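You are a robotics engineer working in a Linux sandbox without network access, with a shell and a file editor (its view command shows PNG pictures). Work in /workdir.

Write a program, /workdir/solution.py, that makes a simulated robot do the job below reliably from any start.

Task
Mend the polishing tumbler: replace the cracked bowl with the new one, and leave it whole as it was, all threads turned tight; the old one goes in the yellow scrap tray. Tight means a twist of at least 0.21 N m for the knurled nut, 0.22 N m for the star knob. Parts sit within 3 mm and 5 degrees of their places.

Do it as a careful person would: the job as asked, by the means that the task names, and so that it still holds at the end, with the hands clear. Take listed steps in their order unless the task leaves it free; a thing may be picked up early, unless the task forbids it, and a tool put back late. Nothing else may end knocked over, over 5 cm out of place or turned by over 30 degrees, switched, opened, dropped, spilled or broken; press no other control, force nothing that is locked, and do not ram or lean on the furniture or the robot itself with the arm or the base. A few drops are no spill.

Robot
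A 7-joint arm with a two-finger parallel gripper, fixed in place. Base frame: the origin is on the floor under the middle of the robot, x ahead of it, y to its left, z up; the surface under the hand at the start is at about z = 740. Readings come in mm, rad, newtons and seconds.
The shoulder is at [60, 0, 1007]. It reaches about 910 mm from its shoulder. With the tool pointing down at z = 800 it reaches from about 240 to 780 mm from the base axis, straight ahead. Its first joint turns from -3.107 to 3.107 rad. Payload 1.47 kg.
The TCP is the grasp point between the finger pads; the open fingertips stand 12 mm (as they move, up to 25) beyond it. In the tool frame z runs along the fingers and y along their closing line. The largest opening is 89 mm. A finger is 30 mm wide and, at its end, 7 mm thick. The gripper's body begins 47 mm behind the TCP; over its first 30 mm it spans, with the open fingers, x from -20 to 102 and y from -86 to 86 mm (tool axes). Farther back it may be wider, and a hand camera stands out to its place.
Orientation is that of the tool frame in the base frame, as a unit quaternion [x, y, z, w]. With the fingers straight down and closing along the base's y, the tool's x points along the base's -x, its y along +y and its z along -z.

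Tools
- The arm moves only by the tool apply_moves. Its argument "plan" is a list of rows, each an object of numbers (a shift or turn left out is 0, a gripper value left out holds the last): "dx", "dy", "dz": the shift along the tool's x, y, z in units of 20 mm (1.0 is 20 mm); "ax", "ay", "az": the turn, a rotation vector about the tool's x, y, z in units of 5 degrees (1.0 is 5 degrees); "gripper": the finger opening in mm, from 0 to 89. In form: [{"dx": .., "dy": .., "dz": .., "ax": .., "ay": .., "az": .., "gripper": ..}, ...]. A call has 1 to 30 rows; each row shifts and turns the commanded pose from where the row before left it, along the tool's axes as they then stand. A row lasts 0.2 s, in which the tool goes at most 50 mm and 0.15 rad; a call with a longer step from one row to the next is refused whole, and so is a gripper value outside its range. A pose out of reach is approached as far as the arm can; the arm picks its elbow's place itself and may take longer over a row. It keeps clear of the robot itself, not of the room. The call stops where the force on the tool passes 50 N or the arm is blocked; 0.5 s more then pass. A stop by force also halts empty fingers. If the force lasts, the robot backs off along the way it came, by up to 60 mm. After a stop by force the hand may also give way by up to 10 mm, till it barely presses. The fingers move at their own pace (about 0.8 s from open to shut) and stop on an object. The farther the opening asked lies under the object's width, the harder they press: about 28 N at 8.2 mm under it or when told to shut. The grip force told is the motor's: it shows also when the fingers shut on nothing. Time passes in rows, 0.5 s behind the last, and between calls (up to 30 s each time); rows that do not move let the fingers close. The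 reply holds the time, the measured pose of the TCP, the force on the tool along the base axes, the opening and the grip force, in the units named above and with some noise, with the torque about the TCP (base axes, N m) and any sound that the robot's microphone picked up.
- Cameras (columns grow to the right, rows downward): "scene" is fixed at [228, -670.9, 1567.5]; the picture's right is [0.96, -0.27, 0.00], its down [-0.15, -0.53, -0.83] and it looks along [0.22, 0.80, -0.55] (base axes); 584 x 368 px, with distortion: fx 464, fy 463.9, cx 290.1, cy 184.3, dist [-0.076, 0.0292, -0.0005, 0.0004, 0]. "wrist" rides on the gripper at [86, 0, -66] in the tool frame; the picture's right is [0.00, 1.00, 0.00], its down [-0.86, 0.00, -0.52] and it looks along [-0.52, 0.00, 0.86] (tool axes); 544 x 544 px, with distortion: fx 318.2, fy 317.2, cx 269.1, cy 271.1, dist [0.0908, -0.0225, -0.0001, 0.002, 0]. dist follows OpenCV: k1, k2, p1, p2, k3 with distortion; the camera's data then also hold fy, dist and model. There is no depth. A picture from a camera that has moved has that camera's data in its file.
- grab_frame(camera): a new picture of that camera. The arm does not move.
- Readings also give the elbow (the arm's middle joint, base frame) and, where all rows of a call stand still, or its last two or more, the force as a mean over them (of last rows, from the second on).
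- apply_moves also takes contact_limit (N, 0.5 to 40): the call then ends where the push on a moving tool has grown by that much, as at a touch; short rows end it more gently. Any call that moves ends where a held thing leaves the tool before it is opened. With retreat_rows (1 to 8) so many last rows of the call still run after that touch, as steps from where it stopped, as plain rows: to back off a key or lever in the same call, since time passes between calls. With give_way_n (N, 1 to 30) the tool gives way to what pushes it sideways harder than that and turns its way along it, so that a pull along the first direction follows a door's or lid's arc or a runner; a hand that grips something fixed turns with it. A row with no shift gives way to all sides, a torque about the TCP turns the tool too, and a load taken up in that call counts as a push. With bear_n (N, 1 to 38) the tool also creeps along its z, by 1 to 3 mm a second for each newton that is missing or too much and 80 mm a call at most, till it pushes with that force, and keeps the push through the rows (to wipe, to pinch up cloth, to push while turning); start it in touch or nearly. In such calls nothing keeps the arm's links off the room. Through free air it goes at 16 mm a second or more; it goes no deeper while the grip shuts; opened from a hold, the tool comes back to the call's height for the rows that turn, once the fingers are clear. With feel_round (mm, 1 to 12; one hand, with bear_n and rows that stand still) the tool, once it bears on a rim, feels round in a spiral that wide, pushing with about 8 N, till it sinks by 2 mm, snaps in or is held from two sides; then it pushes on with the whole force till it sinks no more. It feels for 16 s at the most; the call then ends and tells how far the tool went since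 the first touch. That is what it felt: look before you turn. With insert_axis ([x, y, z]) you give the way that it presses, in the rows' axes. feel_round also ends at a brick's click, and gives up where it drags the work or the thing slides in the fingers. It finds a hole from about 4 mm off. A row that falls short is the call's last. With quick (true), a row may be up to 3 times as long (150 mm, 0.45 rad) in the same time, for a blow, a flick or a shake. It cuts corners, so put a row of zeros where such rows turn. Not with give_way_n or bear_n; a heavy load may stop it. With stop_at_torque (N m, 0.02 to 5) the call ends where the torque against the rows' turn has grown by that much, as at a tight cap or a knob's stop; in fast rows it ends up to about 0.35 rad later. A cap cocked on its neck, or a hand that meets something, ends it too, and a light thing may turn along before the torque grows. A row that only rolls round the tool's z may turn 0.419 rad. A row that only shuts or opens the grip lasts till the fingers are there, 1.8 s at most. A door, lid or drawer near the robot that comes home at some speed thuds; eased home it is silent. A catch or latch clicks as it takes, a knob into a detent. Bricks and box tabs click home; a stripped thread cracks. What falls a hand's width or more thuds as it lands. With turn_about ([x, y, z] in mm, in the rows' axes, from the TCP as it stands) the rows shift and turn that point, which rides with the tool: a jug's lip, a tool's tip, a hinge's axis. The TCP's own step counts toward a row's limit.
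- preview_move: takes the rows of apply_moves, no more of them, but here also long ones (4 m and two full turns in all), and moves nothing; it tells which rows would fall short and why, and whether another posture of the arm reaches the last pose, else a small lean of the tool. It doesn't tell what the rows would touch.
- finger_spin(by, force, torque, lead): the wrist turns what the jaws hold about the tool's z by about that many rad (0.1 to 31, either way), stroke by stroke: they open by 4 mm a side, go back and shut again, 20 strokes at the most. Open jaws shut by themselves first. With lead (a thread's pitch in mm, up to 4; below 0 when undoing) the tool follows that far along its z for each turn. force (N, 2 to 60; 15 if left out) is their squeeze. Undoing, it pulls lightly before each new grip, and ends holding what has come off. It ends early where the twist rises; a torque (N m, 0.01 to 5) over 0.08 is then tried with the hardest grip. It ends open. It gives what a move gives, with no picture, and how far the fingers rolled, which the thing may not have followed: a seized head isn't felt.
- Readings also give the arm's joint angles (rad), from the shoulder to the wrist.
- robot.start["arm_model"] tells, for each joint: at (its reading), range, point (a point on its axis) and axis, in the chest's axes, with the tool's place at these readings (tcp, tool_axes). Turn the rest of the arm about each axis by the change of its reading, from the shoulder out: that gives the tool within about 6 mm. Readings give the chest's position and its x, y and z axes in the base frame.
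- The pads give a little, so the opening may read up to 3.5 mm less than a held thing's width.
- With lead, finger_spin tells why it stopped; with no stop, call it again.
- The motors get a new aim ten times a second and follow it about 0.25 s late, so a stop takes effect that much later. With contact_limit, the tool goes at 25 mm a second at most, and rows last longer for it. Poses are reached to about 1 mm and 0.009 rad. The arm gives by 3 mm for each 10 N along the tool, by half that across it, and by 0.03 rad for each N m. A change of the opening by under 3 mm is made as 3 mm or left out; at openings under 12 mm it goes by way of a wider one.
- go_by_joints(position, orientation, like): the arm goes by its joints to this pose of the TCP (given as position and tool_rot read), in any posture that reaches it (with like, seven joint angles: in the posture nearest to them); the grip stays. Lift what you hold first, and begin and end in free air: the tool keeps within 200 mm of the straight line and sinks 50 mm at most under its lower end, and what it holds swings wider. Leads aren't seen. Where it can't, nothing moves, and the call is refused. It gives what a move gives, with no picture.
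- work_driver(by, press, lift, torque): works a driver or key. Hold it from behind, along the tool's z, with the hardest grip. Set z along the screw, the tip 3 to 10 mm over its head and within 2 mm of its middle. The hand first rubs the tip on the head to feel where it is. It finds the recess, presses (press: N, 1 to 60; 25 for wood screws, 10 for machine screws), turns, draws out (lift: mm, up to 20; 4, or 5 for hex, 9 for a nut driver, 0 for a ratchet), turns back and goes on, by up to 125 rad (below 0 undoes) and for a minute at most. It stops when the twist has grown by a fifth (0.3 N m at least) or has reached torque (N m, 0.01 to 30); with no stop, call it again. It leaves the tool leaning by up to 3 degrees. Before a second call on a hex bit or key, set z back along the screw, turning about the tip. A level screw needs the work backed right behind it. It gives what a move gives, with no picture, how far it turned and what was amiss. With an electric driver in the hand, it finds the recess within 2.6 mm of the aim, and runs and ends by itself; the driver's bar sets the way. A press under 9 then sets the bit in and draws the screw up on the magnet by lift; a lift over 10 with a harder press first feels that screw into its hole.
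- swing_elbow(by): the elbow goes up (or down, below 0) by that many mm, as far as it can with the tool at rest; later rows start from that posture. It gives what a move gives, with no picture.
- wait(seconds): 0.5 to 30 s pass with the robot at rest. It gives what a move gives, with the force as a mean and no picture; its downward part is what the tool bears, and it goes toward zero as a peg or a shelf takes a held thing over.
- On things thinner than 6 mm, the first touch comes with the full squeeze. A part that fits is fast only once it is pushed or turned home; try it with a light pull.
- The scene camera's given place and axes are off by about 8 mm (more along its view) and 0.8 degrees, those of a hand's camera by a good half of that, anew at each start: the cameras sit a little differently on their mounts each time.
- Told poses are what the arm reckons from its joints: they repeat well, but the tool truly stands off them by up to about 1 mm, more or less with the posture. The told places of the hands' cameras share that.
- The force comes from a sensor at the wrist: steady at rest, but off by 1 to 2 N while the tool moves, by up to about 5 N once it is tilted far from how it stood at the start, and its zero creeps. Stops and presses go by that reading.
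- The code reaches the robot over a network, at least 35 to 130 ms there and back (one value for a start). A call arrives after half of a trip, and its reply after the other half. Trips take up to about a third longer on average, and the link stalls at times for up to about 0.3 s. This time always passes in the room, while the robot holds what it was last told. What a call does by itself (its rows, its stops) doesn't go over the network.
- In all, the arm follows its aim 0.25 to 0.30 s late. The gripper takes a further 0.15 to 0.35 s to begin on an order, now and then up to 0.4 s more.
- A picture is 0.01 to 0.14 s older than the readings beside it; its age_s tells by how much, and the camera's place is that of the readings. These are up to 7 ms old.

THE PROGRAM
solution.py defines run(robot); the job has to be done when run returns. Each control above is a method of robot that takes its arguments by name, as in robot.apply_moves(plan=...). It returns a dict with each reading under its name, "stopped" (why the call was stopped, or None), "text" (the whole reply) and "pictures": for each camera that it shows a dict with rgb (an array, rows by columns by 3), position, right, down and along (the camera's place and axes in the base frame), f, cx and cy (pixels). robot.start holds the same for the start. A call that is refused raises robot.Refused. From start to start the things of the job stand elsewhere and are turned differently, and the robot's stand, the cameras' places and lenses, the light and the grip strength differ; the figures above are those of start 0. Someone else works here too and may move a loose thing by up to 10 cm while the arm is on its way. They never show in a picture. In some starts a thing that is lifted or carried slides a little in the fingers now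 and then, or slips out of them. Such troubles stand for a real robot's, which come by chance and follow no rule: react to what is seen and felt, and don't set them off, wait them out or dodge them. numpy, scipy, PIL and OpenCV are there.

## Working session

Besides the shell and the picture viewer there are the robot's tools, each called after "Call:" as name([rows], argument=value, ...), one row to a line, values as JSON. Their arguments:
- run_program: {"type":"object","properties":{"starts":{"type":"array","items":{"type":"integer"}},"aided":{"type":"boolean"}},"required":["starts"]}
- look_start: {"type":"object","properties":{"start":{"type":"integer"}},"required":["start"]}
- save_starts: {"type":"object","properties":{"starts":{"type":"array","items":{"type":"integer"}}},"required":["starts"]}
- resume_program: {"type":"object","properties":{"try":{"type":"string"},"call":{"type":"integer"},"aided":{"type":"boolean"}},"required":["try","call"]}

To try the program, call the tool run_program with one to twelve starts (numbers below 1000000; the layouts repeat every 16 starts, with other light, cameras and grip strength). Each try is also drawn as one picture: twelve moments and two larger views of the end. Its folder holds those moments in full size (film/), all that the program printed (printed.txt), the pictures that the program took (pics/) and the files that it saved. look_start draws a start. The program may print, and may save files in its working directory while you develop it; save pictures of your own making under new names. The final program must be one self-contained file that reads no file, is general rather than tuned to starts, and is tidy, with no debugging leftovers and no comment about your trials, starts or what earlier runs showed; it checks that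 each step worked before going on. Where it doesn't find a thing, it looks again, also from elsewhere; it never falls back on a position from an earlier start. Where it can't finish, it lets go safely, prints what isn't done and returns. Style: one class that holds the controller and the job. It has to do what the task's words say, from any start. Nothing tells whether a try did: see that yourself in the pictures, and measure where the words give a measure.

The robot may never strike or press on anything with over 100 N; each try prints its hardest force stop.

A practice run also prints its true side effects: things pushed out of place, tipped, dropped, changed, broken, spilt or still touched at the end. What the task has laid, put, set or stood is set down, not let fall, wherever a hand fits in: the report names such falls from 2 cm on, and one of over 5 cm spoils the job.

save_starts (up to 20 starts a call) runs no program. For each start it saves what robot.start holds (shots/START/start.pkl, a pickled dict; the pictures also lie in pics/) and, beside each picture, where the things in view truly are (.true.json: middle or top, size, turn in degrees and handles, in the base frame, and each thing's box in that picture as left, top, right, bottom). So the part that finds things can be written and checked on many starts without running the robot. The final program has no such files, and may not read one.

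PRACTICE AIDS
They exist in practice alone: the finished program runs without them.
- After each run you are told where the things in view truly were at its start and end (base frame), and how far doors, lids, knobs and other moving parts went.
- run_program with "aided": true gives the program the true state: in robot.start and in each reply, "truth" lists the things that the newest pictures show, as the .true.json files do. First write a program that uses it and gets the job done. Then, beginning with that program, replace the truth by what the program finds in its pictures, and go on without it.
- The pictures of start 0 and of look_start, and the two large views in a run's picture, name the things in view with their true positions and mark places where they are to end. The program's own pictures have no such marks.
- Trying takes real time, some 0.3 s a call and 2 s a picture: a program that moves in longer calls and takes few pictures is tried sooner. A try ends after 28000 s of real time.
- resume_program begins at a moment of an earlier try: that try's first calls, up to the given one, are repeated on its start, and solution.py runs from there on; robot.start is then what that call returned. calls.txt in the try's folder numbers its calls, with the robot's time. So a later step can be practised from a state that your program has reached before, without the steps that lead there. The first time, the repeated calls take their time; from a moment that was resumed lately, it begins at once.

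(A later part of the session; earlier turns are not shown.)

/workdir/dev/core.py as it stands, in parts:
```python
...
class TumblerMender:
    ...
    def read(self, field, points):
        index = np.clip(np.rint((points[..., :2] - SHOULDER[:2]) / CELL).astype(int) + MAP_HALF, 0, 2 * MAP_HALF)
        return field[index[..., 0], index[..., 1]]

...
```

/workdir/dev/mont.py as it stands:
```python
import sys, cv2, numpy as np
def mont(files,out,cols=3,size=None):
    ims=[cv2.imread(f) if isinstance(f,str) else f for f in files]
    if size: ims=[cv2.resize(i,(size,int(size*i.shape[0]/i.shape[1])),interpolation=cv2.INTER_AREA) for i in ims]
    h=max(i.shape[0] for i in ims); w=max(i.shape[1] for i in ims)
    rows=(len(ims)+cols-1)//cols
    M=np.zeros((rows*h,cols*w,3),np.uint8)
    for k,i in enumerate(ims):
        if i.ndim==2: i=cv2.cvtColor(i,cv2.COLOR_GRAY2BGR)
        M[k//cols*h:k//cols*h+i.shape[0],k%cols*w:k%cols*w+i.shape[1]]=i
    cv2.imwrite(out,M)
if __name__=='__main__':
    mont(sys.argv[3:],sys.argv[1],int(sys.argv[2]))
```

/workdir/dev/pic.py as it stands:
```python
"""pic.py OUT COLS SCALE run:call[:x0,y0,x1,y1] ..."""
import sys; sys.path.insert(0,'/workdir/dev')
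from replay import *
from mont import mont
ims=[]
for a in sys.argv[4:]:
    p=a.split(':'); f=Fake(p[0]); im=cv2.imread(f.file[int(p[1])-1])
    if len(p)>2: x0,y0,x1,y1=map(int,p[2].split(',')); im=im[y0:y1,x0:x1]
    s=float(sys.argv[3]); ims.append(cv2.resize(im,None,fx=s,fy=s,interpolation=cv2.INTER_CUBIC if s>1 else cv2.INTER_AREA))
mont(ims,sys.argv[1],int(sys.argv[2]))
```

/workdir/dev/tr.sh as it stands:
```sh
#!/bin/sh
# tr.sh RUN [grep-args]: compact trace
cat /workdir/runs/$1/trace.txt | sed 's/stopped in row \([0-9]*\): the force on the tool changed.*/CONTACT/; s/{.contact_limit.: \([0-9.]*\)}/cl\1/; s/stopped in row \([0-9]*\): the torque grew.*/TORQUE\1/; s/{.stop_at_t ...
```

```bash
cd /workdir/dev; for s in 32 34 35 36 38; do echo "== $s"; cat ../runs/027_start$s/printed.txt | cut -c1-200; ./tr.sh 027_start$s 200 | grep -E "trough_roll|turn_bowl|^ search|!!" | head -24; done
```

```text
== 32
DROP knob any off #44 d43 z996
the star knob slipped from the fingers; looking for it again
DROP nut bowl off #135 d55 z996
the knurled nut slipped from the fingers; looking for it again
the knurled nut lies in the bowl; stripping the stud to get at it
the bowl had to be turned to get at the knurled nut; looking for it again
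the bowl had to be turned to get at the knurled nut; looking for it again
the bowl had to be turned to get at the knurled nut; looking for it again
the bowl had to be turned to get at the knurled nut; looking for it again
the bowl had to be turned to get at the knurled nut; looking for it again
the bowl had to be turned to get at the knurled nut; looking for it again
the bowl had to be turned to get at the knurled nut; looking for it again
Stopped: the knurled nut could not be moved. Not done: fit the new bowl, scrap the cracked bowl, fit the rubber cushion, fit the steel washer, fit the knurled nut, fit the lid, fit the fibre washer, f
t 730.7 calls 422
!! lay_aside: LookupError('the star knob slipped from the fingers')
 search (knob) -> None 
!! lay_aside: LookupError('the knurled nut slipped from the fingers')
 search (nut) -> None 
 trough_roll (nut) -> -1.44 
 turn_bowl (old,-1.44) -> None 
!! pick_up: LookupError('the bowl had to be turned to get at the knurled nut')
 search (nut) -> None 
 trough_roll (nut) -> -0.21 
 turn_bowl (old,-0.21) -> None 
!! pick_up: LookupError('the bowl had to be turned to get at the knurled nut')
 search (nut) -> None 
 trough_roll (nut) -> -0.12 
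 turn_bowl (old,-0.12) -> None 
!! pick_up: LookupError('the bowl had to be turned to get at the knurled nut')
 search (nut) -> None 
 trough_roll (nut) -> -0.02 
 turn_bowl (old,-0.02) -> None 
!! pick_up: LookupError('the bowl had to be turned to get at the knurled nut')
 search (nut) -> None 
 trough_roll (nut) -> -0.04 
 turn_bowl (old,-0.04) -> None 
!! pick_up: LookupError('the bowl had to be turned to get at the knurled nut')
 search (nut) -> None 
== 34
DROP knob any off #44 d101 z946
the star knob slipped from the fingers; looking for it again
the star knob is out of reach; stripping the stud to get at it
the knurled nut slipped from the fingers; looking for it again
DROP steel bowl on #256 d31 z996
the steel washer slipped from the fingers; looking for it again
the steel washer lies in the bowl; stripping the stud to get at it
the bowl had to be turned to get at the steel washer; looking for it again
the bowl had to be turned to get at the steel washer; looking for it again
the bowl had to be turned to get at the steel washer; looking for it again
the bowl had to be turned to get at the steel washer; looking for it again
the bowl had to be turned to get at the steel washer; looking for it again
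what looked like the steel washer is something else; looking for it again
the bowl had to be turned to get at the steel washer; looking for it again
Stopped: the steel washer could not be moved. Not done: fit the new bowl, fit the rubber cushion, fit the steel washer, fit the knurled nut, fit the lid, fit the fibre washer, fit the star knob.
t 952.5 calls 525
!! lay_aside: LookupError('the star knob slipped from the fingers')
 search (knob) -> None 
!! pick_up: LookupError('the star knob is out of reach')
!! lay_aside: LookupError('the knurled nut slipped from the fingers')
 search (nut) -> None 
 search (knob) -> None 
!! put_on: LookupError('the steel washer slipped from the fingers')
 search (steel) -> None 
 trough_roll (steel) -> 0.30 
 turn_bowl (new,0.30) -> None 
!! pick_up: LookupError('the bowl had to be turned to get at the steel washer')
 search (steel) -> None 
 trough_roll (steel) -> 0.02 
 turn_bowl (new,0.02) -> None 
!! pick_up: LookupError('the bowl had to be turned to get at the steel washer')
 search (steel) -> None 
 trough_roll (steel) -> 0.01 
 turn_bowl (new,0.01) -> None 
!! pick_up: LookupError('the bowl had to be turned to get at the steel washer')
 search (steel) -> None 
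 trough_roll (steel) -> 0.02 
 turn_bowl (new,0.02) -> None 
!! pick_up: LookupError('the bowl had to be turned to get at the steel washer')
 search (steel) -> None 
== 35
DROP nut bowl off #103 d45 z996
the knurled nut slipped from the fingers; looking for it again
the knurled nut lies in the bowl; stripping the stud to get at it
the bowl had to be turned to get at the knurled nut; looking for it again
the bowl had to be turned to get at the knurled nut; looking for it again
the bowl had to be turned to get at the knurled nut; looking for it again
the bowl had to be turned to get at the knurled nut; looking for it again
the bowl had to be turned to get at the knurled nut; looking for it again
the bowl had to be turned to get at the knurled nut; looking for it again
the bowl had to be turned to get at the knurled nut; looking for it again
Stopped: the knurled nut could not be moved. Not done: fit the new bowl, scrap the cracked bowl, fit the rubber cushion, fit the steel washer, fit the knurled nut, fit the lid, fit the fibre washer, f
t 686.7 calls 389
!! lay_aside: LookupError('the knurled nut slipped from the fingers')
 search (nut) -> None 
 trough_roll (nut) -> -3.09 
 turn_bowl (old,-3.09) -> None 
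!! pick_up: LookupError('the bowl had to be turned to get at the knurled nut')
 search (nut) -> None 
 trough_roll (nut) -> -1.12 
 turn_bowl (old,-1.12) -> None 
!! pick_up: LookupError('the bowl had to be turned to get at the knurled nut')
 search (nut) -> None 
 trough_roll (nut) -> -0.24 
 turn_bowl (old,-0.24) -> None 
!! pick_up: LookupError('the bowl had to be turned to get at the knurled nut')
 search (nut) -> None 
 trough_roll (nut) -> 0.03 
 turn_bowl (old,0.03) -> None 
!! pick_up: LookupError('the bowl had to be turned to get at the knurled nut')
 search (nut) -> None 
 trough_roll (nut) -> 0.05 
 turn_bowl (old,0.05) -> None 
!! pick_up: LookupError('the bowl had to be turned to get at the knurled nut')
 search (nut) -> None 
 trough_roll (nut) -> 0.05 
 turn_bowl (old,0.05) -> None 
== 36
DROP cushion any on #186 d193 z876
the rubber cushion slipped from the fingers; looking for it again
DROP steel bowl on #241 d45 z996
the steel washer slipped from the fingers; looking for it again
the steel washer lies in the bowl; stripping the stud to get at it
what looked like the steel washer is something else; looking for it again
the bowl had to be turned to get at the steel washer; looking for it again
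the bowl had to be turned to get at the steel washer; looking for it again
what looked like the steel washer is something else; looking for it again
what looked like the steel washer is something else; looking for it again
the bowl had to be turned to get at the steel washer; looking for it again
the steel washer slipped from the fingers; looking for it again
Stopped: the steel washer could not be moved. Not done: fit the new bowl, scrap the cracked bowl, fit the rubber cushion, fit the steel washer, fit the knurled nut, fit the lid, fit the fibre washer, 
t 822.9 calls 451
!! put_on: LookupError('the rubber cushion slipped from the fingers')
 search (cushion) -> None 
!! put_on: LookupError('the steel washer slipped from the fingers')
 search (steel) -> None 
 trough_roll (steel) -> -2.22 
 turn_bowl (old,-2.22) -> None 
!! pick_up: LookupError('the bowl had to be turned to get at the steel washer')
 search (steel) -> None 
 trough_roll (steel) -> -2.70 
 turn_bowl (old,-2.70) -> None 
!! pick_up: LookupError('the bowl had to be turned to get at the steel washer')
 search (steel) -> None 
 trough_roll (steel) -> 3.01 
 turn_bowl (old,3.01) -> None 
!! pick_up: LookupError('the bowl had to be turned to get at the steel washer')
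 search (steel) -> None 
 trough_roll (steel) -> -1.30 
!! lay_aside: LookupError('the steel washer slipped from the fingers')
== 38
DROP cushion bowl on #186 d52 z996
the rubber cushion slipped from the fingers; looking for it again
the rubber cushion lies in the bowl; stripping the stud to get at it
the bowl had to be turned to get at the rubber cushion; looking for it again
the bowl had to be turned to get at the rubber cushion; looking for it again
the bowl had to be turned to get at the rubber cushion; looking for it again
DROP nut any on #435 d60 z981
the knurled nut slipped from the fingers; looking for it again
the knurled nut does not lie upright; looking for it again
Stopped: a move was stopped: the arm fell short. Not done: fit the knurled nut, fit the lid, fit the fibre washer, fit the star knob.
t 954.0 calls 525
!! put_on: LookupError('the rubber cushion slipped from the fingers')
 search (cushion) -> None 
 trough_roll (cushion) -> -2.96 
 turn_bowl (new,-2.96) -> None 
!! pick_up: LookupError('the bowl had to be turned to get at the rubber cushion')
 search (cushion) -> None 
 trough_roll (cushion) -> 2.83 
 turn_bowl (new,2.83) -> None 
!! pick_up: LookupError('the bowl had to be turned to get at the rubber cushion')
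 search (cushion) -> None 
 trough_roll (cushion) -> 2.35 
 turn_bowl (new,2.35) -> None 
!! pick_up: LookupError('the bowl had to be turned to get at the rubber cushion')
 search (cushion) -> None 
 trough_roll (cushion) -> 1.90 
 search (cushion) -> None 
!! put_on: LookupError('the knurled nut slipped from the fingers')
 search (nut) -> None 
!! put_on: LookupError('the knurled nut does not lie upright')
 search (nut) -> None 
!! put_on: RuntimeError('a move was stopped: the arm fell short')
!! lay_aside: RuntimeError('a move was stopped: the arm fell short')
```

```bash
cd /workdir/dev; cat > /tmp/a.py <<'EOF'
import sys,re; sys.path.insert(0,'/workdir/dev')
import numpy as np
for s in (32,34,35,36,38):
    t=open(f'/workdir/runs/027_start{s}/trace.txt').read().split('\n')
    print('==',s)
    k=[i for i,l in enumerate(t) if 'trough_roll' in l]
    i=k[min(2,len(k)-1)]
    for l in t[i-7:i+4]: print(l[:230])
EOF
python3 /tmp/a.py
```

```text
== 32
  #275 apply1  t521.9 p[540.8, 119.6, 1016.8] F[-0.2, 0.3, -0.6] Tz-0.01 g88.9 j7 -0.023  
  #276 pic
 spot (view,nut,[601.92, 134.33, 749.0],25) -> {foot=[601.51, 134.08, 749.0] score=0.92} 
 patch (view,nut,[601.92, 134.33, 749.0],25) -> {foot=[603.48, 134.81, 749.0] score=0.84 heading=None} 
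 spot (view,old,[560.16, 117.98, 744.0],30) -> {foot=[560.08, 118.29, 744.0] score=0.81} 
 search (nut) -> None 
  #277 apply1  t524.3 p[540.8, 119.6, 1016.8] F[-0.2, -0.2, -0.6] Tz0.01 g33.5 j7 -0.023  
 trough_roll (nut) -> -0.12 
 choose (nut,[603.48, 134.81, 749.0],(([5.69, 0.0, -29.86],0.30)),(-0.12)) -> None 
== transfer (old,<lambda>)
  #278 apply1  t525.2 p[540.9, 119.6, 1016.8] F[-0.1, 0.0, -0.6] Tz0.0 g33.5 j7 -0.023  
== 34
  #385 apply1  t740.1 p[426.3, 639.9, 1016.7] F[-0.5, -1.5, 0.7] Tz0.03 g88.8 j7 0.166  
  #386 pic
 spot (view,steel,[457.37, 694.5, 745.0],25) -> {foot=[457.44, 694.38, 745.0] score=0.99} 
 patch (view,steel,[457.37, 694.5, 745.0],25) -> {foot=[457.37, 694.43, 745.0] score=0.81 heading=None} 
 spot (view,new,[439.37, 662.05, 740.0],30) -> {foot=[439.47, 663.64, 740.0] score=0.93} 
 search (steel) -> None 
  #387 apply1  t742.4 p[426.3, 639.9, 1016.7] F[-0.6, -1.5, 0.7] Tz0.03 g35.9 j7 0.166  
 trough_roll (steel) -> 0.01 
 choose (steel,[457.44, 694.38, 745.0],(([-3.2, 0.0, -28.96],0.30)),(0.01)) -> None 
== transfer (new,<lambda>)
  #388 apply1  t743.6 p[426.3, 639.9, 1016.7] F[-0.5, -1.6, 0.8] Tz0.03 g31.8 j7 0.166  
== 35
  #242 apply1  t473.2 p[483.9, 148.1, 1016.3] F[0.4, -0.9, 0.2] Tz0.04 g88.8 j7 -0.042  
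  #243 pic
 spot (view,nut,[543.11, 169.08, 749.0],25) -> {foot=[542.84, 169.13, 749.0] score=0.85} 
 patch (view,nut,[543.11, 169.08, 749.0],25) -> {foot=[545.36, 170.75, 749.0] score=0.82 heading=None} 
 spot (view,old,[508.27, 148.77, 744.0],30) -> {foot=[508.36, 146.5, 744.0] score=0.82} 
 search (nut) -> None 
  #244 apply1  t475.5 p[483.9, 148.3, 1016.3] F[0.9, -0.6, 0.4] Tz0.03 g34.5 j7 -0.047  
 trough_roll (nut) -> -0.24 
 choose (nut,[545.36, 170.75, 749.0],(([5.69, 0.0, -29.86],0.30)),(-0.24)) -> None 
== transfer (old,<lambda>)
  #245 apply1  t477.0 p[483.9, 148.3, 1016.3] F[0.8, -0.8, 0.2] Tz0.04 g31.2 j7 -0.047  
== 36
  #402 apply1  t734.1 p[490.3, 84.2, 1016.7] F[-0.1, 0.3, 0.1] Tz0.01 g88.9 j7 0.031  
  #403 pic
 spot (view,steel,[552.08, 96.11, 749.0],25) -> None 
 patch (view,steel,[552.08, 96.11, 749.0],25) -> {foot=[552.29, 96.69, 749.0] score=0.70 heading=-2.63} 
 spot (view,old,[582.34, 107.08, 744.0],30) -> {foot=[582.5, 106.75, 744.0] score=0.88} 
 search (steel) -> None 
  #404 apply1  t736.4 p[490.3, 84.2, 1016.7] F[-0.1, 0.3, 0.2] Tz0.0 g35.6 j7 0.031  
 trough_roll (steel) -> 3.01 
== transfer (old,<lambda>)
  #405 apply1  t737.7 p[490.3, 84.2, 1016.7] F[0.0, 0.3, 0.2] Tz0.0 g31.7 j7 0.031  
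 choose (old,[582.5, 106.75, 744.0],(([0.0, 73.0, -76.0],0.00),([0.0, -73.0, - -> {score=41.00 foot=[582.5, 106.75, 744.0] point=[587.18, 33.91, 820.0] room=26.00 roll=0.00 tilt=0.00 offset=[0.0, 73.0, -76.0]} 
== 38
  #298 apply1  t583.1 p[428.2, 458.1, 1017.6] F[-0.6, 0.6, -0.2] Tz-0.04 g88.7 j7 0.063  
  #299 pic
 spot (view,cushion,[467.98, 506.97, 745.0],25) -> {foot=[468.04, 507.23, 745.0] score=0.87} 
 patch (view,cushion,[467.98, 506.97, 745.0],25) -> {foot=[467.75, 507.76, 745.0] score=0.85 heading=None} 
 spot (view,new,[462.34, 546.24, 740.0],30) -> {foot=[463.54, 547.49, 740.0] score=0.82} 
 search (cushion) -> None 
  #300 apply1  t585.6 p[428.2, 458.1, 1017.6] F[-0.6, 0.6, -0.1] Tz-0.05 g42.9 j7 0.061  
 trough_roll (cushion) -> 2.35 
== transfer (new,<lambda>)
  #301 apply1  t586.8 p[428.2, 458.1, 1017.6] F[-0.7, 0.5, -0.2] Tz-0.04 g31.6 j7 0.061  
 choose (new,[463.54, 547.49, 740.0],(([0.0, 73.0, -76.0],0.00),([0.0, -73.0,  -> {score=41.00 foot=[463.54, 547.49, 740.0] point=[517.31, 498.13, 816.0] room=22.20 roll=0.00 tilt=0.00 offset=[0.0, 73.0, -76.0]} 
```

```bash
cd /workdir/dev; for s in 33 37; do cat ../runs/027_start$s/printed.txt | cut -c1-160; done; cat > /tmp/a.py <<'EOF'
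import sys,re
for s in (33,34,36):
    t=open(f'/workdir/runs/027_start{s}/trace.txt').read().split('\n')
    print('==',s)
    key='nut' if s==33 else 'steel'
    on=False
    for l in t:
        if 'slipped' in l and ('knurled' if s==33 else 'steel') in l: on=True
        if on and (' pic' in l or (('spot' in l or 'patch' in l) and key in l) or 'search' in l or 'trough' in l): print(l[:150].strip(), end=' ' if ' pic' in l else '\n')
EOF
python3 /tmp/a.py | grep -v "^#[0-9]* pic #[0-9]* pic #[0-9]* pic #[0-9]* pic #[0-9]* pic #" | head -120
```

```text
DROP nut bowl off #103 d60 z996
the knurled nut slipped from the fingers; looking for it again
the knurled nut lies in the bowl; stripping the stud to get at it
DROP cushion any off #137 d180 z846
the rubber cushion slipped from the fingers; looking for it again
what looked like the knurled nut is something else; looking for it again
what looked like the knurled nut is something else; looking for it again
the knurled nut cannot be found; looking for it again
the knurled nut cannot be found; looking for it again
the knurled nut cannot be found; looking for it again
the knurled nut cannot be found; looking for it again
what looked like the knurled nut is something else; looking for it again
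Stopped: the knurled nut could not be moved. Not done: fit the new bowl, fit the rubber cushion, fit the steel washer, fit the knurled nut, fit the lid, fit the
t 615.6 calls 359
DROP cushion any on #186 d139 z937
the rubber cushion slipped from the fingers; looking for it again
the hand was stopped on its way to the rubber cushion; looking for it again
the hand was stopped on its way to the rubber cushion; looking for it again
the hand was stopped on its way to the rubber cushion; looking for it again
the hand was stopped on its way to the rubber cushion; looking for it again
the rubber cushion is out of reach; stripping the stud to get at it
the hand was stopped on its way to the rubber cushion; looking for it again
the hand was stopped on its way to the rubber cushion; looking for it again
the hand was stopped on its way to the rubber cushion; looking for it again
the rubber cushion is out of reach; looking for it again
the hand was stopped on its way to the rubber cushion; looking for it again
the hand was stopped on its way to the rubber cushion; looking for it again
the hand was stopped on its way to the rubber cushion; looking for it again
Stopped: the rubber cushion could not be moved. Not done: fit the new bowl, fit the rubber cushion, fit the steel washer, fit the knurled nut, fit the lid, fit 
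t 812.4 calls 420
== 33
#108 pic spot (view,nut,[633.89, 314.15, 884.0],5) -> None
#111 pic spot (view,nut,[633.89, 314.15, 830.0],65) -> None
patch (view,nut,[633.89, 314.15, 830.0],65) -> {foot=[611.82, 333.74, 830.0] score=0.84 heading=-1.49}
#194 pic spot (view,nut,[575.1, 326.2, 740.0],150) -> None
patch (view,nut,[575.1, 326.2, 740.0],150) -> None
#197 pic spot (view,nut,[456.0, 348.0, 751.0],65) -> None
patch (view,nut,[456.0, 348.0, 751.0],65) -> None
#200 pic spot (view,nut,[594.82, 95.0, 749.0],65) -> None
patch (view,nut,[594.82, 95.0, 749.0],65) -> None
#203 pic spot (view,nut,[476.91, 546.41, 745.0],65) -> None
patch (view,nut,[476.91, 546.41, 745.0],65) -> None
#206 pic #208 pic #210 pic spot (view,nut,[575.1, 326.2, 740.0],600) -> None
spot (view,nut,[575.1, 326.2, 740.0],600) -> None
spot (view,nut,[575.1, 326.2, 740.0],600) -> None
patch (view,nut,[575.1, 326.2, 740.0],600) -> {foot=[549.25, -3.0, 740.0] score=0.80 heading=-2.39}
patch (view,nut,[575.1, 326.2, 740.0],600) -> None
patch (view,nut,[575.1, 326.2, 740.0],600) -> None
#213 pic spot (view,nut,[549.25, -3.0, 744.0],25) -> None
patch (view,nut,[549.25, -3.0, 744.0],25) -> None
#217 pic spot (view,nut,[633.94, 313.88, 884.0],5) -> None
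#220 pic spot (view,nut,[575.1, 326.2, 740.0],150) -> None
patch (view,nut,[575.1, 326.2, 740.0],150) -> None
#223 pic spot (view,nut,[456.0, 348.0, 751.0],65) -> None
patch (view,nut,[456.0, 348.0, 751.0],65) -> None
#226 pic spot (view,nut,[594.82, 95.0, 749.0],65) -> None
patch (view,nut,[594.82, 95.0, 749.0],65) -> None
#229 pic spot (view,nut,[476.91, 546.41, 745.0],65) -> None
patch (view,nut,[476.91, 546.41, 745.0],65) -> None
#232 pic #234 pic #236 pic spot (view,nut,[575.1, 326.2, 740.0],600) -> None
spot (view,nut,[575.1, 326.2, 740.0],600) -> None
spot (view,nut,[575.1, 326.2, 740.0],600) -> {foot=[676.75, 167.98, 740.0] score=0.48}
patch (view,nut,[575.1, 326.2, 740.0],600) -> None
patch (view,nut,[575.1, 326.2, 740.0],600) -> None
patch (view,nut,[575.1, 326.2, 740.0],600) -> None
#239 pic spot (view,nut,[676.75, 167.98, 744.0],25) -> None
patch (view,nut,[676.75, 167.98, 744.0],25) -> None
#243 pic spot (view,nut,[633.94, 313.88, 884.0],5) -> None
#246 pic spot (view,nut,[575.1, 326.2, 740.0],150) -> None
patch (view,nut,[575.1, 326.2, 740.0],150) -> None
#249 pic spot (view,nut,[456.0, 348.0, 751.0],65) -> None
patch (view,nut,[456.0, 348.0, 751.0],65) -> None
#252 pic spot (view,nut,[594.82, 95.0, 749.0],65) -> None
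patch (view,nut,[594.82, 95.0, 749.0],65) -> None
#255 pic spot (view,nut,[476.91, 546.41, 745.0],65) -> None
patch (view,nut,[476.91, 546.41, 745.0],65) -> None
#258 pic #260 pic #262 pic spot (view,nut,[575.1, 326.2, 740.0],600) -> None
spot (view,nut,[575.1, 326.2, 740.0],600) -> None
spot (view,nut,[575.1, 326.2, 740.0],600) -> None
patch (view,nut,[575.1, 326.2, 740.0],600) -> None
patch (view,nut,[575.1, 326.2, 740.0],600) -> None
patch (view,nut,[575.1, 326.2, 740.0],600) -> None
#266 pic spot (view,nut,[633.94, 313.88, 884.0],5) -> None
#269 pic spot (view,nut,[575.1, 326.2, 740.0],150) -> None
patch (view,nut,[575.1, 326.2, 740.0],150) -> None
#272 pic spot (view,nut,[456.0, 348.0, 751.0],65) -> None
patch (view,nut,[456.0, 348.0, 751.0],65) -> None
#275 pic spot (view,nut,[594.82, 95.0, 749.0],65) -> None
patch (view,nut,[594.82, 95.0, 749.0],65) -> None
#278 pic spot (view,nut,[476.91, 546.41, 745.0],65) -> None
patch (view,nut,[476.91, 546.41, 745.0],65) -> None
#281 pic #283 pic #285 pic spot (view,nut,[575.1, 326.2, 740.0],600) -> None
spot (view,nut,[575.1, 326.2, 740.0],600) -> None
spot (view,nut,[575.1, 326.2, 740.0],600) -> None
patch (view,nut,[575.1, 326.2, 740.0],600) -> None
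patch (view,nut,[575.1, 326.2, 740.0],600) -> None
patch (view,nut,[575.1, 326.2, 740.0],600) -> None
#289 pic spot (view,nut,[633.94, 313.88, 884.0],5) -> None
#292 pic spot (view,nut,[575.1, 326.2, 740.0],150) -> None
patch (view,nut,[575.1, 326.2, 740.0],150) -> None
#295 pic spot (view,nut,[456.0, 348.0, 751.0],65) -> None
patch (view,nut,[456.0, 348.0, 751.0],65) -> None
#298 pic spot (view,nut,[594.82, 95.0, 749.0],65) -> None
patch (view,nut,[594.82, 95.0, 749.0],65) -> None
#301 pic spot (view,nut,[476.91, 546.41, 745.0],65) -> None
patch (view,nut,[476.91, 546.41, 745.0],65) -> None
#304 pic #306 pic #308 pic spot (view,nut,[575.1, 326.2, 740.0],600) -> None
spot (view,nut,[575.1, 326.2, 740.0],600) -> None
spot (view,nut,[575.1, 326.2, 740.0],600) -> None
patch (view,nut,[575.1, 326.2, 740.0],600) -> None
patch (view,nut,[575.1, 326.2, 740.0],600) -> None
patch (view,nut,[575.1, 326.2, 740.0],600) -> None
#312 pic spot (view,nut,[633.94, 313.88, 884.0],5) -> None
#315 pic spot (view,nut,[575.1, 326.2, 740.0],150) -> None
patch (view,nut,[575.1, 326.2, 740.0],150) -> None
#318 pic spot (view,nut,[456.0, 348.0, 751.0],65) -> None
patch (view,nut,[456.0, 348.0, 751.0],65) -> None
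#321 pic spot (view,nut,[594.82, 95.0, 749.0],65) -> None
patch (view,nut,[594.82, 95.0, 749.0],65) -> None
#324 pic spot (view,nut,[476.91, 546.41, 745.0],65) -> None
patch (view,nut,[476.91, 546.41, 745.0],65) -> None
#327 pic #329 pic #331 pic spot (view,nut,[575.1, 326.2, 740.0],600) -> None
spot (view,nut,[575.1, 326.2, 740.0],600) -> None
spot (view,nut,[575.1, 326.2, 740.0],600) -> None
patch (view,nut,[575.1, 326.2, 740.0],600) -> None
patch (view,nut,[575.1, 326.2, 740.0],600) -> None
patch (view,nut,[575.1, 326.2, 740.0],600) -> None
#335 pic spot (view,nut,[633.94, 313.88, 884.0],5) -> None
#338 pic spot (view,nut,[575.1, 326.2, 740.0],150) -> None
patch (view,nut,[575.1, 326.2, 740.0],150) -> None
#341 pic spot (view,nut,[456.0, 348.0, 751.0],65) -> None
patch (view,nut,[456.0, 348.0, 751.0],65) -> None
#344 pic spot (view,nut,[594.82, 95.0, 749.0],65) -> None
patch (view,nut,[594.82, 95.0, 749.0],65) -> None
#347 pic spot (view,nut,[476.91, 546.41, 745.0],65) -> None
patch (view,nut,[476.91, 546.41, 745.0],65) -> None
#350 pic #352 pic #354 pic spot (view,nut,[575.1, 326.2, 740.0],600) -> None
spot (view,nut,[575.1, 326.2, 740.0],600) -> None
spot (view,nut,[575.1, 326.2, 740.0],600) -> {foot=[674.09, 18.05, 740.0] score=0.44}
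patch (view,nut,[575.1, 326.2, 740.0],600) -> None
patch (view,nut,[575.1, 326.2, 740.0],600) -> None
patch (view,nut,[575.1, 326.2, 740.0],600) -> None
#357 pic spot (view,nut,[674.09, 18.05, 744.0],25) -> None
patch (view,nut,[674.09, 18.05, 744.0],25) -> None
== 34
#261 pic spot (view,steel,[482.32, 486.77, 879.0],5) -> None
#264 pic spot (view,steel,[482.32, 486.77, 830.0],65) -> {foot=[499.42, 522.14, 830.0] score=0.99}
patch (view,steel,[482.32, 486.77, 830.0],65) -> {foot=[498.91, 521.77, 830.0] score=0.79 heading=None}
#267 pic #275 pic #284 pic #292 pic #301 pic spot (view,steel,[482.01, 486.92, 879.0],5) -> None
#304 pic spot (view,steel,[496.6, 513.9, 740.0],150) -> None
```

```bash
cd /workdir/dev; for s in 34 36; do echo == $s; ./tr.sh 027_start$s 150 | grep -B1 -A1 -E "spot \(view,steel.*,25\)" | grep -v "^--" | tail -24; done; ./tr.sh 027_start37 160 | grep -E "pic|choose \(cushion|CONTACT|patch" | sed -n '/#19[0-9] pic/,$p' | head -40
```

```text
== 34
  #316 pic
 spot (view,steel,[465.34,686.13,745.0],25) -> {foot=[465.02,685.92,745.0] score=0.99} 
 patch (view,steel,[465.34,686.13,745.0],25) -> {foot=[465.04,685.89,745.0] score=0.81 heading=None} 
  #351 pic
 spot (view,steel,[456.88,693.63,745.0],25) -> {foot=[456.71,693.38,745.0] score=0.99} 
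 patch (view,steel,[456.88,693.63,745.0],25) -> {foot=[456.74,693.55,745.0] score=0.81 heading=None} 
  #386 pic
 spot (view,steel,[457.37,694.5,745.0],25) -> {foot=[457.44,694.38,745.0] score=0.99} 
 patch (view,steel,[457.37,694.5,745.0],25) -> {foot=[457.37,694.43,745.0] score=0.81 heading=None} 
  #421 pic
 spot (view,steel,[457.77,694.86,745.0],25) -> {foot=[457.73,694.62,745.0] score=0.98} 
 patch (view,steel,[457.77,694.86,745.0],25) -> {foot=[457.65,694.74,745.0] score=0.81 heading=None} 
  #456 pic
 spot (view,steel,[458.12,695.71,745.0],25) -> {foot=[457.89,695.71,745.0] score=0.99} 
 patch (view,steel,[458.12,695.71,745.0],25) -> {foot=[457.78,695.79,745.0] score=0.82 heading=None} 
  #488 pic
 spot (view,steel,[518.23,282.91,749.0],25) -> None 
 patch (view,steel,[518.23,282.91,749.0],25) -> None 
  #507 pic
 spot (view,steel,[457.21,695.91,745.0],25) -> {foot=[456.95,695.62,745.0] score=0.99} 
 patch (view,steel,[457.21,695.91,745.0],25) -> {foot=[457.02,695.58,745.0] score=0.81 heading=None} 
== 36
  #297 pic
 spot (view,steel,[609.44,65.92,749.0],25) -> None 
 patch (view,steel,[609.44,65.92,749.0],25) -> None 
  #313 pic
 spot (view,steel,[554.67,124.61,749.0],25) -> None 
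 patch (view,steel,[554.67,124.61,749.0],25) -> {foot=[556.75,126.36,749.0] score=0.82 heading=2.51} 
  #345 pic
 spot (view,steel,[550.54,111.11,749.0],25) -> None 
 patch (view,steel,[550.54,111.11,749.0],25) -> {foot=[550.65,113.29,749.0] score=0.71 heading=2.86} 
  #371 pic
 spot (view,steel,[653.49,168.99,744.0],25) -> None 
 patch (view,steel,[653.49,168.99,744.0],25) -> None 
  #387 pic
 spot (view,steel,[631.04,107.88,749.0],25) -> None 
 patch (view,steel,[631.04,107.88,749.0],25) -> None 
  #403 pic
 spot (view,steel,[552.08,96.11,749.0],25) -> None 
 patch (view,steel,[552.08,96.11,749.0],25) -> {foot=[552.29,96.69,749.0] score=0.70 heading=-2.63} 
  #439 pic
 spot (view,steel,[426.45,521.5,745.0],25) -> {foot=[426.22,521.51,745.0] score=0.99} 
 patch (view,steel,[426.45,521.5,745.0],25) -> {foot=[426.2,521.49,745.0] score=0.84 heading=None} 
  #190 pic
  #193 pic
 patch (view,cushion,[467.69,519.87,830.0],65) -> None 
  #196 pic
 patch (view,cushion,[406.5,395.0,740.0],150) -> {foot=[443.48,328.96,740.0] score=0.78 heading=-3.10} 
  #199 pic
 patch (view,cushion,[443.48,328.96,740.0],25) -> {foot=[442.66,329.62,740.0] score=0.80 heading=-3.13} 
 choose (cushion,[441.93,330.22,740.0],(([0.0,0.0,-26.5],0.00),([0.74,0.0 -> {score=-15.60 foot=[441.93,330.22,740.0] point=[441.93,330.22,766.5] room=-6.00 rol
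  #203 pic
  #206 apply2 cl4.0 t449.9 p[441.7,330.2,788.3] F[-0.3,-1.1,1.1] Tz-0.02 g47.6 j7 0.759 CONTACT
!! pick_up: LookupError('the hand was stopped on its way to the rubber cushion')
  #211 pic
  #214 pic
 patch (view,cushion,[467.69,519.87,830.0],65) -> None 
  #217 pic
 patch (view,cushion,[441.93,330.22,740.0],150) -> {foot=[443.0,329.37,740.0] score=0.73 heading=-3.13} 
  #220 pic
 patch (view,cushion,[443.0,329.37,740.0],25) -> {foot=[442.63,329.53,740.0] score=0.78 heading=-3.13} 
 choose (cushion,[439.13,330.14,740.0],(([0.0,0.0,-26.5],0.00),([0.74,0.0 -> {score=-23.81 foot=[439.13,330.14,740.0] point=[438.76,330.27,770.18] room=-3.00 ro
  #224 pic
  #227 apply2 cl4.0 t483.2 p[444.0,328.9,791.6] F[1.9,-0.6,-0.1] Tz0.01 g47.3 j7 -2.349 CONTACT
!! pick_up: LookupError('the hand was stopped on its way to the rubber cushion')
  #232 pic
  #235 pic
 patch (view,cushion,[467.69,519.87,830.0],65) -> None 
  #238 pic
 patch (view,cushion,[443.81,328.68,740.0],150) -> {foot=[442.7,329.29,740.0] score=0.70 heading=-3.11} 
  #241 pic
 patch (view,cushion,[442.7,329.29,740.0],25) -> {foot=[442.73,329.39,740.0] score=0.75 heading=-3.12} 
 choose (cushion,[442.16,329.97,740.0],(([0.0,0.0,-26.5],0.00),([0.74,0.0 -> {score=-53.31 foot=[442.16,329.97,740.0] point=[435.4,332.26,770.37] room=-7.43 rol
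  #245 pic
  #248 apply2 cl4.0 t517.5 p[435.0,332.7,786.8] F[-1.8,-0.1,0.5] Tz-0.01 g48.1 j7 2.374 CONTACT
!! pick_up: LookupError('the hand was stopped on its way to the rubber cushion')
  #253 pic
  #256 pic
 patch (view,cushion,[467.69,519.87,830.0],65) -> None 
  #259 pic
 patch (view,cushion,[442.16,329.97,740.0],150) -> {foot=[442.91,329.63,740.0] score=0.80 heading=-3.13} 
  #262 pic
 patch (view,cushion,[442.91,329.63,740.0],25) -> {foot=[442.65,329.67,740.0] score=0.75 heading=3.14} 
```

```bash
cd /workdir/dev; python3 pic.py /tmp/p.png 3 1 027_start33:111 027_start33:200 027_start36:297 027_start36:313 027_start36:387 027_start37:199
```

```text
(no output)
```

View /tmp/p.png

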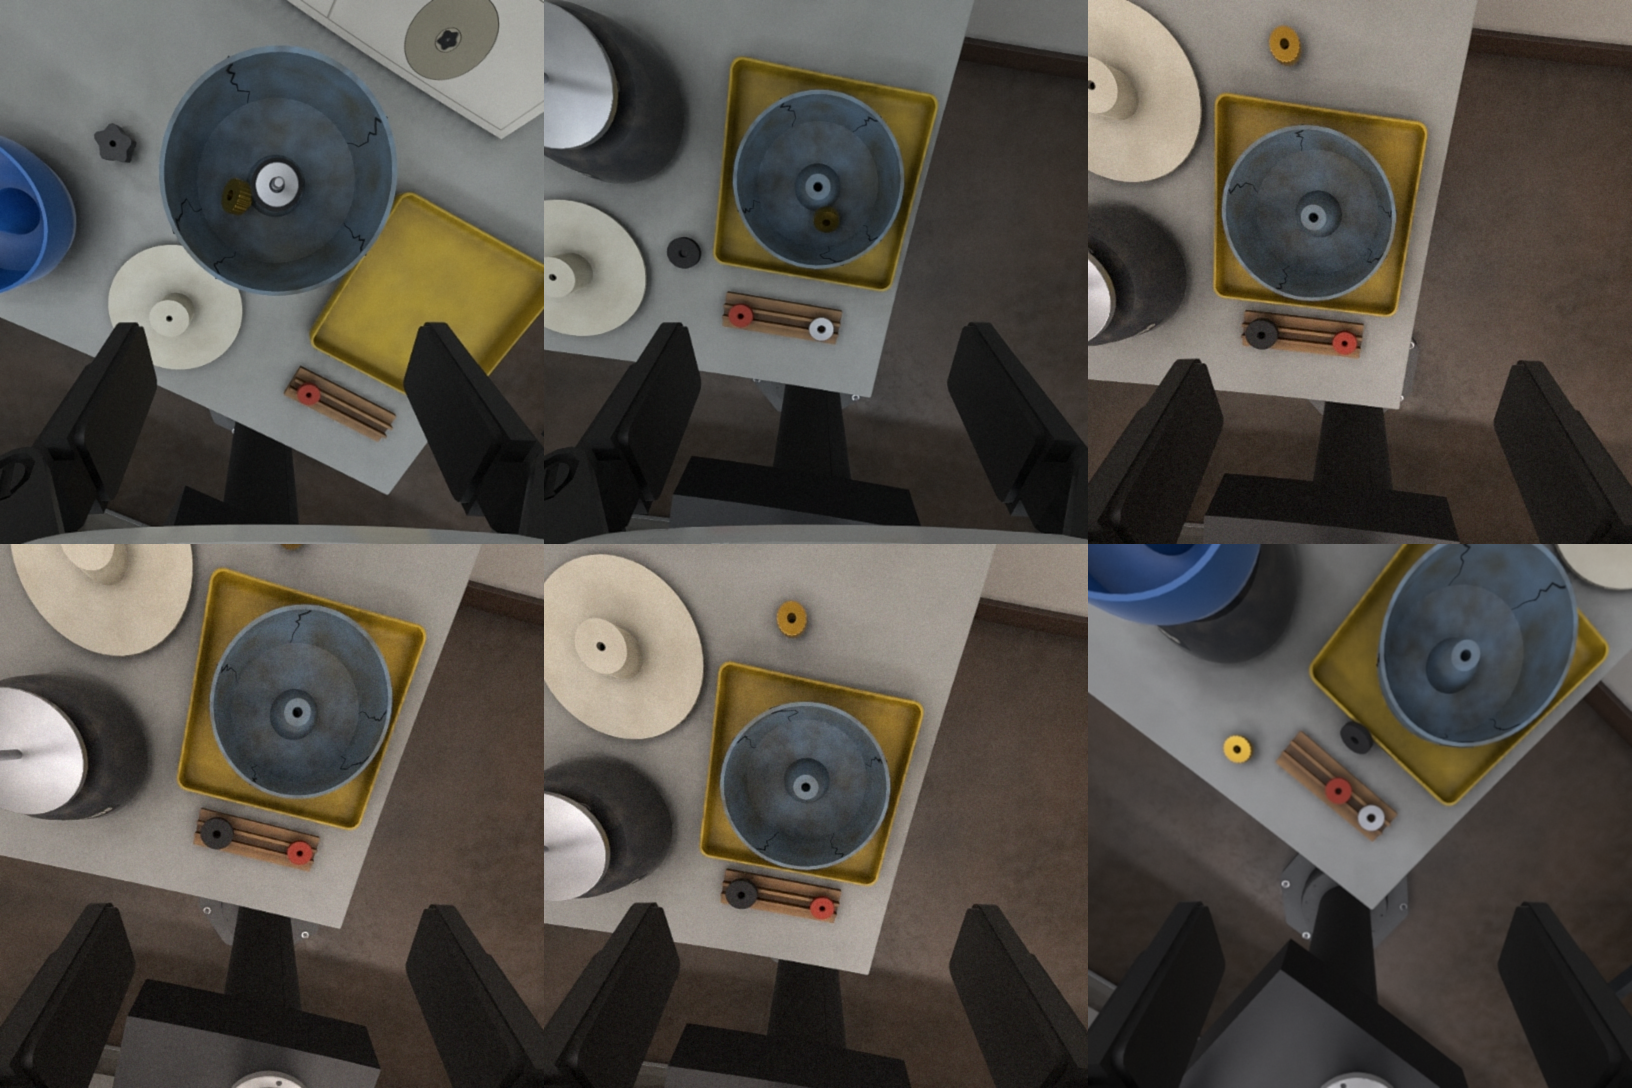

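```bash
cd /workdir/dev; cat /tmp/v.py; cat maps.py; cat truth.py
```

```text
import sys; sys.path.insert(0,'/workdir/dev')
from maps import *
names=dict(knob='star knob',fibre='red fibre washer',nut='knurled nut',steel='thick steel washer',cushion='rubber cushion')
def tones(run,keys):
    m,f,g=state(run); truth={}
    for n,c in enumerate(f.calls,1):
        if isinstance(c[2],str): continue
        for t in c[2].get('truth') or []: truth[t['name']]=t
        if c[0]!='grab_frame' or n<24: continue
        for k in keys:
            t=truth.get(names[k])
            for b in ('new bowl','cracked bowl'):
                B=truth.get(b)
                if not t or not B: continue
                d=np.array(t['centre'])-B['centre']
                if 25<np.hypot(*d[:2])<65 and -40<d[2]<0:
                    v=view(m,f,n); cam=m.camera(v)[0]
                    if np.hypot(*(cam[:2]-t['centre'][:2]))>75: continue
                    p=m.parts[k]; c0=np.array(t['centre']); grid=m.grid(c0,p.face[1],.5); r=np.linalg.norm(grid-c0[:2],axis=2)
                    T=np.array(m.tones(m.plane(v,grid,c0[2]+p.height/2)))[:,(r>p.face[0])&(r<p.face[1])]
                    key=(run,k,b,tuple(np.round(c0/8)))
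                    if key in seen: continue
                    seen.add(key); print(run[4:],n,k,b[:3],'r%.0f dz%.0f tilt%d'%(np.hypot(*d[:2]),d[2]+35,t['tilt']),np.round(np.nanmedian(T,1),2),p.tint,p.shade)
seen=set()
for a in sys.argv[1:]:
    tones(a,list(names))
"""cache of surveyed states"""
import sys,io,contextlib,os; sys.path.insert(0,'/workdir/dev')
from replay import *
KEYS=('mount','datum','axis','bench_colour','tray','rest','bare','outside','votes')
def state(run):
    p=f'/tmp/state_{run}.pkl'
    if not os.path.exists(p):
        with contextlib.redirect_stdout(io.StringIO()): m,f,lines,g=replay(run,24)
        pickle.dump(({k:getattr(m,k) for k in KEYS},m.parts['new'].at),open(p,'wb'))
    d,at=pickle.load(open(p,'rb')); g=load(); f=Fake(run); m=g['TumblerMender'](f)
    for k,v in d.items(): setattr(m,k,v)
    m.parts['new'].at=at
    return m,f,g
import pickle,sys
run,name,a,b=sys.argv[1:5]
d=pickle.load(open(f'/workdir/runs/{run}/calls.pkl','rb')); last=None
for n in range(int(a),int(b)+1):
    r=d['calls'][n-1][2]
    if isinstance(r,str): continue
    for t in r.get('truth') or []:
        if name in t['name'] and 'centre' in t and (t['centre'],t['tilt'])!=last: last=(t['centre'],t['tilt']); print(n,d['calls'][n-1][0][:5],r.get('position'),t['centre'],t['yaw'],t['tilt'],t['foot_top_z'])
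```

```bash
cd /workdir/dev; ls ../runs | grep 026; timeout 550 python3 /tmp/v.py 027_start32 027_start33 027_start34 027_start35 027_start36 027_start38 026_start32 026_start33 026_start35 026_start38 2>&1 | cut -c1-110
```

```text
026_start32
026_start33
026_start35
026_start38
start33 108 nut cra r31 dz17 tilt54 [-1.2   0.13 -0.64] (0.23, -0.78, 0.34) (-1.2, 0.5)
start33 187 nut cra r34 dz15 tilt31 [-1.09  0.15 -0.66] (0.23, -0.78, 0.34) (-1.2, 0.5)
start34 261 steel new r38 dz9 tilt171 [ 0.3  -0.01  0.06] (0, 0.04, 0.08) (-0.6, 0.7)
start34 313 steel new r36 dz8 tilt173 [ 0.37 -0.01  0.05] (0, 0.04, 0.08) (-0.6, 0.7)
start34 339 steel new r37 dz8 tilt173 [ 0.38 -0.02  0.06] (0, 0.04, 0.08) (-0.6, 0.7)
start35 108 nut cra r44 dz15 tilt40 [-1.02  0.17 -0.71] (0.23, -0.78, 0.34) (-1.2, 0.5)
start35 176 nut cra r46 dz14 tilt31 [-0.78  0.2  -0.74] (0.23, -0.78, 0.34) (-1.2, 0.5)
start35 202 nut cra r45 dz14 tilt31 [-0.35  0.22 -0.75] (0.23, -0.78, 0.34) (-1.2, 0.5)
start35 234 nut cra r45 dz14 tilt31 [-0.4   0.2  -0.75] (0.23, -0.78, 0.34) (-1.2, 0.5)
start35 266 nut cra r46 dz14 tilt31 [-0.35  0.2  -0.74] (0.23, -0.78, 0.34) (-1.2, 0.5)
start35 298 nut cra r45 dz14 tilt31 [-0.49  0.2  -0.73] (0.23, -0.78, 0.34) (-1.2, 0.5)
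start35 362 nut cra r45 dz14 tilt31 [-0.3   0.2  -0.74] (0.23, -0.78, 0.34) (-1.2, 0.5)
start36 246 steel new r38 dz8 tilt7 [ 0.12 -0.02  0.07] (0, 0.04, 0.08) (-0.6, 0.7)
start36 436 steel new r37 dz8 tilt7 [ 0.2  -0.02  0.07] (0, 0.04, 0.08) (-0.6, 0.7)
start38 191 cushion new r46 dz13 tilt16 [-1.11 -0.01  0.09] (0, 0.03, 0.08) (-1.9, -0.55)
start38 226 cushion new r41 dz12 tilt12 [-1.26 -0.02  0.09] (0, 0.03, 0.08) (-1.9, -0.55)
start38 252 cushion new r40 dz11 tilt11 [-1.17 -0.02  0.08] (0, 0.03, 0.08) (-1.9, -0.55)
start38 287 cushion new r41 dz11 tilt12 [-1.16 -0.01  0.08] (0, 0.03, 0.08) (-1.9, -0.55)
start38 322 cushion new r41 dz11 tilt11 [-1.09 -0.02  0.08] (0, 0.03, 0.08) (-1.9, -0.55)
start32 57 knob new r41 dz18 tilt167 [-1.07 -0.01  0.07] (0, 0.03, 0.08) (-1.7, -0.45)
start32 89 knob new r40 dz18 tilt167 [-0.72 -0.01  0.06] (0, 0.03, 0.08) (-1.7, -0.45)
start32 133 fibre new r37 dz9 tilt6 [-0.7   0.7  -0.03] (0.72, -0.1, 0.32) (-1.5, 0)
start32 161 fibre new r36 dz8 tilt6 [-0.81  0.69 -0.03] (0.72, -0.1, 0.32) (-1.5, 0)
start32 189 fibre new r36 dz9 tilt7 [-0.84  0.71 -0.05] (0.72, -0.1, 0.32) (-1.5, 0)
start33 57 knob new r40 dz15 tilt10 [-0.85 -0.    0.06] (0, 0.03, 0.08) (-1.7, -0.45)
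start33 89 knob new r41 dz15 tilt10 [-0.8  -0.    0.06] (0, 0.03, 0.08) (-1.7, -0.45)
start33 133 fibre new r38 dz9 tilt7 [-0.75  0.71 -0.06] (0.72, -0.1, 0.32) (-1.5, 0)
start33 165 fibre new r37 dz9 tilt7 [-0.77  0.7  -0.05] (0.72, -0.1, 0.32) (-1.5, 0)
start33 193 fibre new r38 dz9 tilt7 [-0.66  0.71 -0.05] (0.72, -0.1, 0.32) (-1.5, 0)
start33 221 fibre new r37 dz8 tilt6 [-0.77  0.7  -0.04] (0.72, -0.1, 0.32) (-1.5, 0)
start33 249 fibre new r36 dz9 tilt6 [-0.74  0.71 -0.06] (0.72, -0.1, 0.32) (-1.5, 0)
start35 57 knob new r45 dz16 tilt20 [-0.84 -0.01  0.07] (0, 0.03, 0.08) (-1.7, -0.45)
start35 89 knob new r40 dz15 tilt8 [-0.69 -0.    0.05] (0, 0.03, 0.08) (-1.7, -0.45)
start35 133 fibre new r37 dz8 tilt6 [-0.8   0.7  -0.05] (0.72, -0.1, 0.32) (-1.5, 0)
start35 161 fibre new r37 dz9 tilt7 [-0.82  0.7  -0.05] (0.72, -0.1, 0.32) (-1.5, 0)
start35 189 fibre new r40 dz18 tilt90 [-0.95 -0.13  0.31] (0.72, -0.1, 0.32) (-1.5, 0)
start35 235 fibre new r40 dz18 tilt90 [-0.91 -0.16  0.33] (0.72, -0.1, 0.32) (-1.5, 0)
start38 57 knob new r33 dz18 tilt46 [-1.54 -0.09  0.22] (0, 0.03, 0.08) (-1.7, -0.45)
```

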